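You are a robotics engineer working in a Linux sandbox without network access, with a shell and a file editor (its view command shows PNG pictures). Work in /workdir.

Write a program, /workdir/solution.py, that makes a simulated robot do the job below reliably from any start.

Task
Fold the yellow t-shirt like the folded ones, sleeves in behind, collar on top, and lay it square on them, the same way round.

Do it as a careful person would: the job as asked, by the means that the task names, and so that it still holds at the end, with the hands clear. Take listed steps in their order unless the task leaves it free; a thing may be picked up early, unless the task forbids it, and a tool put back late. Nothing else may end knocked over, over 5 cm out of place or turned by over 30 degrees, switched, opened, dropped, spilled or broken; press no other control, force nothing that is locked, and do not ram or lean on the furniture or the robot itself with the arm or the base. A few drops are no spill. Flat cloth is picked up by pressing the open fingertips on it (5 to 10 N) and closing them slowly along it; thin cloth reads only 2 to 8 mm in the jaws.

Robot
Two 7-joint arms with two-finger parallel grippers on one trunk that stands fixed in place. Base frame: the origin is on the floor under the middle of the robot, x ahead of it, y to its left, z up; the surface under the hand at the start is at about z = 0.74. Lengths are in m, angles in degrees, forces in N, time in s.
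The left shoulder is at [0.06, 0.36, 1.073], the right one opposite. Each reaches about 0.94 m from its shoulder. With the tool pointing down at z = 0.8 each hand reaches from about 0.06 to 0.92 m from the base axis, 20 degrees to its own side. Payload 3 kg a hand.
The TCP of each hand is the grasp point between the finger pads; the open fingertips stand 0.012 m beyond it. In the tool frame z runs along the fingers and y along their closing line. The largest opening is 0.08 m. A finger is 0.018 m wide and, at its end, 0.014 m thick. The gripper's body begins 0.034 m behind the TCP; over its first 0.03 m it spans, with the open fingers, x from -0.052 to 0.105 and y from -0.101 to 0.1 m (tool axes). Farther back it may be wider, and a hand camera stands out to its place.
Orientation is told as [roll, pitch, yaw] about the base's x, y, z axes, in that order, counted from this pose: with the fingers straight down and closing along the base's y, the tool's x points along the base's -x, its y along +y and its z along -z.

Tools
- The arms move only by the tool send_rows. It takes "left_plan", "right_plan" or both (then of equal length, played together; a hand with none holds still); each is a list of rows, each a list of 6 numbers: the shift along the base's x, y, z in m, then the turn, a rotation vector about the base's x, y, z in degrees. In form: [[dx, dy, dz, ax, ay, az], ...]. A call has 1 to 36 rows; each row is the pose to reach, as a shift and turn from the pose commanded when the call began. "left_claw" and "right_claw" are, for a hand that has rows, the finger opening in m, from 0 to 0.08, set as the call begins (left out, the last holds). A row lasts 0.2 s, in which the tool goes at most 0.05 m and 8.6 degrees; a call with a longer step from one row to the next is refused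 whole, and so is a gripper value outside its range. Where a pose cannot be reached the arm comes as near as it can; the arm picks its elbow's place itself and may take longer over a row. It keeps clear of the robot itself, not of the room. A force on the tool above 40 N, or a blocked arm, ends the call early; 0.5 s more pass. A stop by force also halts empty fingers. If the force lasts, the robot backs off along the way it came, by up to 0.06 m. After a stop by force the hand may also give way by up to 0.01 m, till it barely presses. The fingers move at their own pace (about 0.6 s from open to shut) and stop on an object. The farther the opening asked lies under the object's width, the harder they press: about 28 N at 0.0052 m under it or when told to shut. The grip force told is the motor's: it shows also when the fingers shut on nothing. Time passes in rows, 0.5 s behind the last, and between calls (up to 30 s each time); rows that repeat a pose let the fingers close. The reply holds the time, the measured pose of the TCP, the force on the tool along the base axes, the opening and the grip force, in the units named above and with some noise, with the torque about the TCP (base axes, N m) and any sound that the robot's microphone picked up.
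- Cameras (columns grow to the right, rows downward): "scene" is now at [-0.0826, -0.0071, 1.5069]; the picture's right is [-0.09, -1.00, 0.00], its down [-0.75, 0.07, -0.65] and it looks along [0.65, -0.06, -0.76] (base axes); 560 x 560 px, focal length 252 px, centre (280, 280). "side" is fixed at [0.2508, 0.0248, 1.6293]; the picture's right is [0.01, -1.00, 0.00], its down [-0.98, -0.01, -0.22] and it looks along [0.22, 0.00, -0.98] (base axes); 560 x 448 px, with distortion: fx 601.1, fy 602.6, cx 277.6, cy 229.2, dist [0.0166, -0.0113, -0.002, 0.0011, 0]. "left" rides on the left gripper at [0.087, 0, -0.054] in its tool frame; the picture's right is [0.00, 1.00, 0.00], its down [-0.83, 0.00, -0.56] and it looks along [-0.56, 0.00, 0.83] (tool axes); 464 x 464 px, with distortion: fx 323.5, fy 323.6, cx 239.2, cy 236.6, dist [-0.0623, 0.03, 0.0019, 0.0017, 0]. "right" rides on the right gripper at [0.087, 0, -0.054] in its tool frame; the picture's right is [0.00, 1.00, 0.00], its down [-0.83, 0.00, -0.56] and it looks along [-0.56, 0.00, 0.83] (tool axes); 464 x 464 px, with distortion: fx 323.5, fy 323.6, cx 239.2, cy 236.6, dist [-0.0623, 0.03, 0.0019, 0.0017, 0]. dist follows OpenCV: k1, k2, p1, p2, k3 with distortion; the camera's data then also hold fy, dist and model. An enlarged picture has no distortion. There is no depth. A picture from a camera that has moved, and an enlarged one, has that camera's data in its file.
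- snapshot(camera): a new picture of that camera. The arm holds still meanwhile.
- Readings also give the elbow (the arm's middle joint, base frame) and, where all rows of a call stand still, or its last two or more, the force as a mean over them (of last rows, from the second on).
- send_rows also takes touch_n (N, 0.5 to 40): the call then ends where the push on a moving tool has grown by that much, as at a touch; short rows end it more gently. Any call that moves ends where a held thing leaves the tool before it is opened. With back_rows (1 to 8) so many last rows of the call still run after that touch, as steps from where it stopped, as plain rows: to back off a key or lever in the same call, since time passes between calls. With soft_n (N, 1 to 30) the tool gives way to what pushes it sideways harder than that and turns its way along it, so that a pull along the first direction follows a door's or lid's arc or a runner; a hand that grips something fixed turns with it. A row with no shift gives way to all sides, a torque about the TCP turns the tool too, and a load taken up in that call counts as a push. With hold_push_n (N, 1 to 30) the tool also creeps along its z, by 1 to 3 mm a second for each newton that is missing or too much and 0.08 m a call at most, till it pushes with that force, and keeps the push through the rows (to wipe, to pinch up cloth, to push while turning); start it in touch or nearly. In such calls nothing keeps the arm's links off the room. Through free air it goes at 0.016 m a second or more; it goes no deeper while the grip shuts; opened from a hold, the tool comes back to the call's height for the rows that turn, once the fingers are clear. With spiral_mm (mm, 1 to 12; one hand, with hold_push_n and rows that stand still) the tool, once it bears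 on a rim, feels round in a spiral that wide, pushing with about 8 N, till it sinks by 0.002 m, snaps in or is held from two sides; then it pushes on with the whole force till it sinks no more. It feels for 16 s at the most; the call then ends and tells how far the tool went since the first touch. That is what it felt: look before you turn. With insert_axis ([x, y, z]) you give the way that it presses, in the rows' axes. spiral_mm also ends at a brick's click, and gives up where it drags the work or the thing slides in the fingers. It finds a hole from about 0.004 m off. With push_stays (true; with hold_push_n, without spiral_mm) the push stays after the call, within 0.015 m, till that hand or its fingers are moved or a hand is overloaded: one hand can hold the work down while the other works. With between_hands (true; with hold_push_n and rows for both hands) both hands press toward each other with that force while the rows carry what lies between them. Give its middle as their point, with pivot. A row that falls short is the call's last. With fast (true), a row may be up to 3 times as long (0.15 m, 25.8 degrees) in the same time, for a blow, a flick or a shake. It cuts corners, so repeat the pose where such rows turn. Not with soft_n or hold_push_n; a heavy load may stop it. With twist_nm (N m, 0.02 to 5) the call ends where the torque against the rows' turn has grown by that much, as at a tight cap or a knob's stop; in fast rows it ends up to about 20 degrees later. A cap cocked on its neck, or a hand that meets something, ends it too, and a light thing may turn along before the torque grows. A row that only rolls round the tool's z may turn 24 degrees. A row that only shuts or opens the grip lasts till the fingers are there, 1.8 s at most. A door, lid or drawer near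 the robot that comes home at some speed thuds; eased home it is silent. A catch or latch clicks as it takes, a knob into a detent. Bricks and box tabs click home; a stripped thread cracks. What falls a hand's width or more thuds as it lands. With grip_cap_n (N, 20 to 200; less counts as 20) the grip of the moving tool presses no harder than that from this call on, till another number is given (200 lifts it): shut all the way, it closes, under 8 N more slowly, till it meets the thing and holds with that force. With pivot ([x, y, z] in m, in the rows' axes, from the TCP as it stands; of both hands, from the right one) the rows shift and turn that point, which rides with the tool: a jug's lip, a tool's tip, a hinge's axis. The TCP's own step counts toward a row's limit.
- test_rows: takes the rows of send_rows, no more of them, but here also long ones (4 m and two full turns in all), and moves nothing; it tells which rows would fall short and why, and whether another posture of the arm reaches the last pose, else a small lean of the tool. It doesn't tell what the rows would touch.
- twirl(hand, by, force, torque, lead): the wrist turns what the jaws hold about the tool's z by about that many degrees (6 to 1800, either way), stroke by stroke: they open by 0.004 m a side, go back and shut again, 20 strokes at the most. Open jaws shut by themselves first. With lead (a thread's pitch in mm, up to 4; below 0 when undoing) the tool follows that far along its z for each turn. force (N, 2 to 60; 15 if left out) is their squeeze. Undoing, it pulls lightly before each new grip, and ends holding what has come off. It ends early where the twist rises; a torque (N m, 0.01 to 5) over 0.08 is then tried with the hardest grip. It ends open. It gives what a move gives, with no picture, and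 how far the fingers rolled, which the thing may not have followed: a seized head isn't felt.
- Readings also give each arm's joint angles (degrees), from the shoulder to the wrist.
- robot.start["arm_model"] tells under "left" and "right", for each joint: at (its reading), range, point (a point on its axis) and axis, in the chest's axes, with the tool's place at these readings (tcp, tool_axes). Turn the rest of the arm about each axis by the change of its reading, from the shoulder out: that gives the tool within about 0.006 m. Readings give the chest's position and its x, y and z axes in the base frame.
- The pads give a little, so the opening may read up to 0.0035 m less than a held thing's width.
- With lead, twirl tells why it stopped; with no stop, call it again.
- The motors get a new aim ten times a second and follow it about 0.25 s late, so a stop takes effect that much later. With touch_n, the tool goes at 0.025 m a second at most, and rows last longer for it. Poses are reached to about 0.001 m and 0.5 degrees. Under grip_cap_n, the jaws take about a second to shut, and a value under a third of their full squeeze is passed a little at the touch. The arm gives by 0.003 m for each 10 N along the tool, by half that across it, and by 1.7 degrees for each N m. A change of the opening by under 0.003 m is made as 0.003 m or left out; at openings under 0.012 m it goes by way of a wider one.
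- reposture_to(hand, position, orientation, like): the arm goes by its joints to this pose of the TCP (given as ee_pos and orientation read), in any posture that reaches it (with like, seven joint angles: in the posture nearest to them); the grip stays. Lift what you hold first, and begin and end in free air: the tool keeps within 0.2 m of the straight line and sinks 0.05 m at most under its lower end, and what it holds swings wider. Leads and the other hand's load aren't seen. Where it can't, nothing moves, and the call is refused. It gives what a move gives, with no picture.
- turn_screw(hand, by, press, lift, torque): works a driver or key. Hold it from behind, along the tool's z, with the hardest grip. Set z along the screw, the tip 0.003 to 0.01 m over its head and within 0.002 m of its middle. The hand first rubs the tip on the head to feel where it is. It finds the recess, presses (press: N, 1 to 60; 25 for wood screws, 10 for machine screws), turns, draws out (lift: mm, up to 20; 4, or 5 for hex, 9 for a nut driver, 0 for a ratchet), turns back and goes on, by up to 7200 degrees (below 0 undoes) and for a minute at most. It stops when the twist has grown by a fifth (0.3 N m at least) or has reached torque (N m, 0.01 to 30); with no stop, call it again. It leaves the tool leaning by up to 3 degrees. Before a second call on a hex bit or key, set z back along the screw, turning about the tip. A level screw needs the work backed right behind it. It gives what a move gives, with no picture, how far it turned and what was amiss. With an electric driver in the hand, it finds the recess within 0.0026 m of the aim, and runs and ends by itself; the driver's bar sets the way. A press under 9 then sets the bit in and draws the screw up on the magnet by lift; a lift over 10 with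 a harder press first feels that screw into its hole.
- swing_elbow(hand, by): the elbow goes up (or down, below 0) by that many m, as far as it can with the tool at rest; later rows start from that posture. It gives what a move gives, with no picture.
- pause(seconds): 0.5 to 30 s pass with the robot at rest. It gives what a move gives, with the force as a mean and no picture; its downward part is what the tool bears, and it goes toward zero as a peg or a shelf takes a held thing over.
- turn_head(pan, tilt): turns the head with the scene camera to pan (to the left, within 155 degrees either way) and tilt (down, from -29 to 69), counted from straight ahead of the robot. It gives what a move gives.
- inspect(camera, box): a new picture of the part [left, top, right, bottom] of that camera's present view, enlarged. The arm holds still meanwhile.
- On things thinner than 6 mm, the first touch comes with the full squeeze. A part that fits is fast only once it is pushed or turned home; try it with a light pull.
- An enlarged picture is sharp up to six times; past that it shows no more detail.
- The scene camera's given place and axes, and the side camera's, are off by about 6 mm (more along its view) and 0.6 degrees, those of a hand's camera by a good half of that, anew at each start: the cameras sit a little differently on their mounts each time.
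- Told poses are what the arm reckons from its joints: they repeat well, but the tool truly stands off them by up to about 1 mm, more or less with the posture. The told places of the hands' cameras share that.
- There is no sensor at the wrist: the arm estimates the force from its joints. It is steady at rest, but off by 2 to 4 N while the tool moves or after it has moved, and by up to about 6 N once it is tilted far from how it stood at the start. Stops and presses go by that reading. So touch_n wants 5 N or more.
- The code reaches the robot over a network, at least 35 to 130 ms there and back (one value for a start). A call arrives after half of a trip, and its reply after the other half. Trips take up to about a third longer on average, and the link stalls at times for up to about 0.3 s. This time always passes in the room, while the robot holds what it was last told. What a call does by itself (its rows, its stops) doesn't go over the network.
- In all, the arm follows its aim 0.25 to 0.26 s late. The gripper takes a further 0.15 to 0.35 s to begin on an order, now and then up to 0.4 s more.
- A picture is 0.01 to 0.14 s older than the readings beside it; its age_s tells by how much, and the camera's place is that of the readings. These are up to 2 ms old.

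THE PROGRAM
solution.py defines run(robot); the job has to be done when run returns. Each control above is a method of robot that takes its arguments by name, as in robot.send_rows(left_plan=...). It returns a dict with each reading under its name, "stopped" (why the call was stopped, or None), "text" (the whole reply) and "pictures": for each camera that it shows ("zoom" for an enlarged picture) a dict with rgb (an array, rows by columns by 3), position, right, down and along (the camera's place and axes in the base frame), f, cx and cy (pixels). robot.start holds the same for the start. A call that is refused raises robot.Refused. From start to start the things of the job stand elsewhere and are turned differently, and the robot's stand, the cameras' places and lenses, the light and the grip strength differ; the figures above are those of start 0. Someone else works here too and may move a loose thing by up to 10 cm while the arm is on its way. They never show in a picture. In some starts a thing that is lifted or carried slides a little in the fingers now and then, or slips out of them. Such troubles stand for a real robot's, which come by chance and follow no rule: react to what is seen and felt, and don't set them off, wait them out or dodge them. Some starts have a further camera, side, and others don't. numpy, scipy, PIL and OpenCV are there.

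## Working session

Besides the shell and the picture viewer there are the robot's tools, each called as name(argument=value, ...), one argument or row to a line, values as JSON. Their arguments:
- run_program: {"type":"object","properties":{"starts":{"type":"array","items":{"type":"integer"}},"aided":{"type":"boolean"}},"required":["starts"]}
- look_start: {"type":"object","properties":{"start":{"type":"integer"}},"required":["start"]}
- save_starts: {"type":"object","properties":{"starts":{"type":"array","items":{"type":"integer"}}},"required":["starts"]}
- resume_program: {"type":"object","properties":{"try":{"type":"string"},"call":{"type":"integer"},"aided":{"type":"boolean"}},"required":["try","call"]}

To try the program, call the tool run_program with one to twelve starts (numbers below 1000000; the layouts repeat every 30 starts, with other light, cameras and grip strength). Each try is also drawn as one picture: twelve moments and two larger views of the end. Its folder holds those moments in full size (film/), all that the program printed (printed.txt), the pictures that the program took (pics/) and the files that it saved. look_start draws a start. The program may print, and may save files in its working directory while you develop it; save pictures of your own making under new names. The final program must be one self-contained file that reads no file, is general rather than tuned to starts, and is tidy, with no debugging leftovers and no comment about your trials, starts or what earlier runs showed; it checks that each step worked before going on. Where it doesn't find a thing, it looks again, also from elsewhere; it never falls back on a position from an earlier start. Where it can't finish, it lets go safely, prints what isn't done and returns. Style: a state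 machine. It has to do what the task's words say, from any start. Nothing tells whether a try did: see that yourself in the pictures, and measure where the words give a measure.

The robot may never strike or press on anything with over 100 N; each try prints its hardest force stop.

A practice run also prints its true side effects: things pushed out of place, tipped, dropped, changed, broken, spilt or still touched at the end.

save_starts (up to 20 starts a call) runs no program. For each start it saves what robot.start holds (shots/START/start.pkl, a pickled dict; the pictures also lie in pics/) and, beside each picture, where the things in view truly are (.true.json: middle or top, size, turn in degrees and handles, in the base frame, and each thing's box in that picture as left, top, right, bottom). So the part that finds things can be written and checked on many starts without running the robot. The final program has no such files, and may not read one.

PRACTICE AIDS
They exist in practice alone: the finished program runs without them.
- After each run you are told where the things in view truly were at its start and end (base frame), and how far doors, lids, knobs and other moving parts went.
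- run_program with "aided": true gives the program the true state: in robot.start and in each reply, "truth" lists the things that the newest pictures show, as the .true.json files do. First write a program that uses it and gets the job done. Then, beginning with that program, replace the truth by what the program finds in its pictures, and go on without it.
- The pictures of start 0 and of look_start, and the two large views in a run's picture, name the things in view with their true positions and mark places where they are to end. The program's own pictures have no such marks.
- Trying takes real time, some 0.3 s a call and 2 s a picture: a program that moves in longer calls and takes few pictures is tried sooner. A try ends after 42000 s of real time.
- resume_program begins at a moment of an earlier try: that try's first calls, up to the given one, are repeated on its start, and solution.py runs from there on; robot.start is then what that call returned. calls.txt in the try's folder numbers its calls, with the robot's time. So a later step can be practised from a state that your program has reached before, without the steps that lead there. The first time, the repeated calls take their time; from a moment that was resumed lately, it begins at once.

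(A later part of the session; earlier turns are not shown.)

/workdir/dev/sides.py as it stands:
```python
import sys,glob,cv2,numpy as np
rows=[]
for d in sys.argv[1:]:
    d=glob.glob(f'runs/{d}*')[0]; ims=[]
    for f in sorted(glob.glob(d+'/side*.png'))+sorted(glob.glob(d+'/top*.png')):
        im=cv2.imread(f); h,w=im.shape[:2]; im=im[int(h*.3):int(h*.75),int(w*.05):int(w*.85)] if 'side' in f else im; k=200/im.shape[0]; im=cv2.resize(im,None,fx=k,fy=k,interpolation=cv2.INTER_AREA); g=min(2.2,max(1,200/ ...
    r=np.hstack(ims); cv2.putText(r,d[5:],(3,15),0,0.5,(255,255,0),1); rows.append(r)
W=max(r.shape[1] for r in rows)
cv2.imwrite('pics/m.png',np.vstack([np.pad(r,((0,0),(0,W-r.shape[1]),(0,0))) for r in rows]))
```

```bash
cd /workdir; python3 dev/sides.py 018; grep hold_p runs/018*/log.txt | cut -c1-110
```

```text
#11 send t=137.3 w=206 hold_p=20 | r [0.393,-0.33,0.8] [0,0,-18] Fz=19.6 gap=36.0 g=0 E=[0.18,-0.37,1.38] 
#14 send t=142.3 w=279 hold_p=20 | r [0.361,-0.425,0.8] [0,0,-18] Fz=16.2 gap=35.0 g=0 E=[0.16,-0.39,1.38] 
#20 send t=151.2 w=345 hold_p=20 | r [0.43,-0.346,0.803] [-1,0,-18] Fz=18.1 gap=36.0 g=0 E=[0.19,-0.38,1.37] 
#23 send t=155.5 w=413 hold_p=20 | r [0.399,-0.442,0.801] [0,0,-18] Fz=20.8 gap=36.0 g=0 E=[0.18,-0.41,1.38] 
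#26 send t=159.6 w=480 hold_p=20 | r [0.478,-0.361,0.803] [-1,0,-18] Fz=18.0 gap=36.0 g=0 E=[0.21,-0.4,1.36] 
#29 send t=163.7 w=541 hold_p=20 | r [0.447,-0.457,0.802] [1,0,-18] Fz=18.9 gap=35.8 g=0 E=[0.19,-0.43,1.36] 
#32 send t=167.8 w=598 hold_p=20 | r [0.526,-0.377,0.799] [-1,0,-18] Fz=17.8 gap=36.0 g=0 E=[0.24,-0.41,1.34] 
#35 send t=172.1 w=660 hold_p=20 | r [0.494,-0.472,0.802] [1,0,-18] Fz=17.9 gap=35.8 g=0 E=[0.21,-0.44,1.35] 
```

View /workdir/pics/m.png

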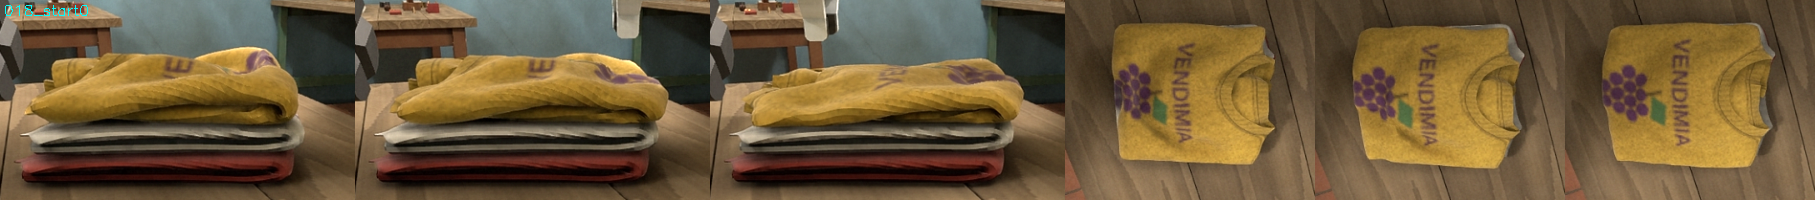

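```bash
cd /workdir && for r in 012 013; do for d in $(ls -d runs/${r}_start*); do python3 - $d <<'EOF'
import sys,re
t=open(sys.argv[1]+'/log.txt').read()
P=re.search(r'PACKET.* ([\d.]+)x([\d.]+)',t); T=re.search(r'TRUTH packet mid \[.*?\] (\[\[.*\]\]) top ([\d.]+)',t)
S=re.search(r'STRIP (.*)',t)
if P and T:
    c=eval(T[1]); L=float(P[1]); s=eval(S[1])
    print(sys.argv[1][5:].ljust(12),P[1],P[2],'hem',[round(1000*(c[i][0]+L/2)) for i in (0,1)],'neck',round(1000*(c[4][0]+L/2)),'top',T[2],'strip w',[round(1000*(a-b)) for a,b in zip(*s)])
EOF
done; done
```

```text
012_start0   0.214 0.174 hem [201, 199] neck 198 top 0.785 strip w [166, 169, 173]
012_start1   0.213 0.190 hem [198, 198] neck 194 top 0.781 strip w [186, 187, 186]
012_start10  0.217 0.182 hem [198, 196] neck 200 top 0.781 strip w [169, 172, 180]
012_start11  0.220 0.181 hem [201, 203] neck 205 top 0.78 strip w [174, 177, 179]
012_start12  0.210 0.171 hem [195, 196] neck 196 top 0.779 strip w [165, 165, 170]
012_start17  0.214 0.171 hem [200, 198] neck 202 top 0.782 strip w [164, 166, 170]
012_start2   0.211 0.169 hem [202, 200] neck 198 top 0.781 strip w [166, 168, 170]
012_start22  0.217 0.181 hem [190, 198] neck 200 top 0.78 strip w [177, 177, 182]
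012_start23  0.213 0.191 hem [196, 200] neck 196 top 0.779 strip w [182, 182, 184]
012_start3   0.216 0.177 hem [194, 192] neck 206 top 0.783 strip w [169, 170, 172]
012_start4   0.215 0.179 hem [202, 204] neck 200 top 0.783 strip w [172, 169, 170]
012_start9   0.216 0.185 hem [194, 197] neck 200 top 0.78 strip w [185, 182, 183]
013_start0   0.220 0.187 hem [201, 194] neck 208 top 0.781 strip w [179, 183, 184]
013_start1   0.221 0.195 hem [198, 200] neck 210 top 0.777 strip w [182, 185, 190]
013_start10  0.220 0.186 hem [192, 194] neck 200 top 0.78 strip w [175, 176, 182]
013_start11  0.215 0.179 hem [198, 194] neck 200 top 0.788 strip w [173, 172, 179]
013_start12  0.209 0.170 hem [200, 196] neck 206 top 0.781 strip w [164, 165, 169]
013_start17  0.214 0.189 hem [199, 195] neck 202 top 0.78 strip w [179, 182, 186]
013_start2   0.216 0.178 hem [200, 197] neck 205 top 0.78 strip w [176, 172, 172]
013_start22  0.213 0.183 hem [192, 194] neck 192 top 0.781 strip w [168, 176, 178]
013_start23  0.214 0.192 hem [198, 201] neck 202 top 0.78 strip w [178, 181, 183]
013_start3   0.220 0.182 hem [201, 187] neck 204 top 0.78 strip w [166, 172, 181]
013_start4   0.218 0.182 hem [194, 198] neck 205 top 0.779 strip w [179, 174, 177]
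013_start9   0.208 0.188 hem [197, 195] neck 197 top 0.781 strip w [188, 184, 188]
```

```bash
cd /workdir && for d in $(ls -d runs/01[023]_start*); do echo "${d#runs/} $(grep -h ^closeup $d/log.txt | sed 's/closeup //' | python3 -c "
import sys,re
o=[]
for l in sys.stdin:
    n=[float(x) for x in re.findall(r'-?[\d.]+',l)]; o.append(f'{n[0]*1000:.0f},{n[1]*1000:.0f}:{n[2]*100:.0f}')
print(' '.join(o))") | $(grep -h ^FIT $d/log.txt | awk '{print $NF}' | tr '\n' ' ')"; done; grep -h -B2 -A2 '!!' runs/013_start1/log.txt | cut -c1-330
```

```text
010_start0 -10,-5:100 -11,-2:100 -10,-4:100 -6,-10:100 -7,-1:99 -7,-10:99 | 
010_start1 -4,7:100 10,13:100 -4,5:100 9,-1:100 3,15:100 4,-1:100 | 
010_start10 -14,15:100 -13,12:100 -15,16:100 -14,13:100 -11,21:99 -12,9:100 | 
010_start11 -10,-2:99 -6,1:100 -12,-2:99 -5,-8:99 -3,2:99 -5,-9:99 | 
010_start12 -6,10:100 -3,13:100 -7,8:100 0,6:100 -2,13:99 -1,4:99 | 
010_start17 8,1:100 11,6:100 8,3:100 12,2:100 13,6:98 11,0:99 | 
010_start2 -12,4:100 -12,4:100 -12,3:100 -13,0:100 -9,11:99 -12,3:99 | 
010_start22 -5,1:100 -2,8:100 -7,1:100 0,-5:100 3,7:99 3,-6:99 | 
010_start27 -6,-4:100 -3,-3:100 -7,-5:100 -4,-12:100 1,-1:99 -2,-13:99 | 
010_start3 -5,-2:100 -3,3:100 -1,-3:100 1,-6:99 1,0:99 3,-3:99 | 
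010_start4 7,-5:100 12,-1:100 11,-6:100 19,-13:100 10,0:99 14,-10:99 | 
010_start9 9,-7:100 3,0:100 2,-12:100 15,-12:100 4,-3:100 7,-9:100 | 
012_start0 -9,-6:100 -10,-2:100 -12,-4:100 -6,-9:100 0,2:99 1,-6:99 -3,1:86 | 0.982 0.924 
012_start1 -3,8:100 10,13:100 -3,5:100 7,1:100 2,2:99 2,-12:99 -1,-18:88 | 0.984 0.985 
012_start10 -14,15:99 -13,12:100 -16,15:100 -17,14:100 6,2:99 4,-11:99 0,0:86 | 0.967 0.931 
012_start11 -8,-1:99 -6,1:100 -13,-2:99 -7,-7:100 -1,5:99 1,-4:99 -4,-6:86 | 0.986 0.959 
012_start12 -4,10:100 -2,14:100 -9,8:100 -1,7:100 7,7:99 5,-4:99 2,4:88 | 0.971 0.911 
012_start17 8,2:100 11,6:100 6,3:100 10,2:100 7,7:99 5,-6:99 -2,-4:88 | 0.969 0.927 
012_start2 -13,4:100 -12,3:100 -15,3:100 -15,1:100 3,8:99 1,-6:99 -4,3:87 | 0.984 0.936 
012_start22 -5,2:100 -1,7:100 -9,1:100 -1,-3:100 6,2:99 6,-10:99 0,-9:86 | 0.973 0.951 
012_start23 -7,1:100 -6,9:100 -6,-3:100 1,-5:100 1,4:99 6,-6:99 0,-11:87 | 0.975 0.972 
012_start3 -4,-2:100 -3,2:100 -2,-2:100 0,-5:100 3,-2:99 5,-15:99 2,-10:87 | 0.973 0.93 
012_start4 8,-5:100 12,-1:100 10,-5:100 17,-12:100 3,4:99 7,-7:99 1,-7:89 | 0.951 0.93 
012_start9 5,-7:100 3,0:100 0,-12:100 14,-10:100 3,11:99 8,1:99 3,-18:88 | 0.981 0.973 
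013_start0 -8,-6:100 -11,-1:100 -12,-4:100 -7,-9:100 0,3:99 0,-8:99 -2,-2:99 | 0.97 0.966 
013_start1 -3,8:100 10,13:100 -4,5:100 7,2:100 3,3:99 3,-12:99 -2,-8:99 | 0.982 0.979 
013_start10 -13,15:100 -13,12:100 -16,16:100 -16,13:100 8,1:99 6,-12:99 1,-10:100 | 0.965 0.952 
013_start11 -8,-1:99 -6,1:100 -12,-2:99 -6,-6:100 -1,7:99 1,-5:99 -2,-2:99 | 0.98 0.942 
013_start12 -5,10:100 -3,13:100 -9,8:100 -1,7:100 7,7:99 7,-4:99 1,3:100 | 0.961 0.902 
013_start17 8,3:100 10,6:100 6,2:100 10,3:100 6,6:99 6,-5:99 0,-3:100 -6,3:97 | 0.981 0.969 
013_start2 -12,4:100 -12,4:100 -15,4:100 -14,1:100 3,9:99 1,-7:99 -3,-4:99 | 0.97 0.945 
013_start22 -5,2:100 -1,8:100 -8,0:100 -2,-2:100 6,2:99 5,-10:99 2,-4:99 | 0.986 0.939 
013_start23 -6,1:99 -6,9:100 -6,-3:100 1,-4:100 1,5:99 5,-7:99 0,-4:99 | 0.982 0.964 
013_start3 -4,-2:100 -3,3:100 -2,-1:100 0,-5:100 5,-2:99 7,-13:99 4,-10:99 | 0.958 0.942 
013_start4 8,-5:100 13,-2:100 10,-5:100 17,-11:100 3,4:99 6,-7:99 1,-3:100 | 0.98 0.953 
013_start9 4,-7:100 3,0:100 0,-12:100 14,-11:100 5,10:99 9,1:99 2,4:100 | 0.966 0.971 
#49 send t=76.9 w=1272 left_c=0.024 right_=0.024 | l [0.348,0.114,0.778] [15,-11,-92] Fz=-0.6 gap=23.7 g=0 E=[0.24,0.26,1.33] | r [0.353,-0.075,0.778] [-16,-11,94] Fz=-1.1 gap=23.7 g=0 E=[0.19,-0.22,1.33] 
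#50 send t=79.2 w=1325 | l [0.282,0.111,0.834] [15,-12,-92] Fz=-1.7 gap=23.7 g=0 E=[0.14,0.29,1.38] | r [0.286,-0.075,0.834] [-15,-12,94] Fz=-0.2 gap=23.7 g=0 E=[0.11,-0.26,1.38] 
#51 send t=82.0 w=1332 | l [0.283,0.125,0.838] [11,-12,-71] Fz=-0.2 gap=23.7 g=0 E=[0.1,0.27,1.38] | r [0.287,-0.098,0.838] [-10,-12,71] Fz=-0.9 gap=23.7 g=0 E=[0.08,-0.25,1.38] !! stopped in row 4 (left hand): the arm was blocked (arm near the other arm); the commanded pose is now the measured one
#52 repo t=85.4 w=1339 | l [0.53,0.299,1.03] [0,0,0] Fz=-0.1 gap=23.7 g=0 E=[0.09,0.36,1.4] 
#53 repo t=88.8 w=1348 | r [0.53,-0.301,1.03] [0,0,0] Fz=-0.8 gap=23.7 g=0 E=[0.09,-0.36,1.4] 
```

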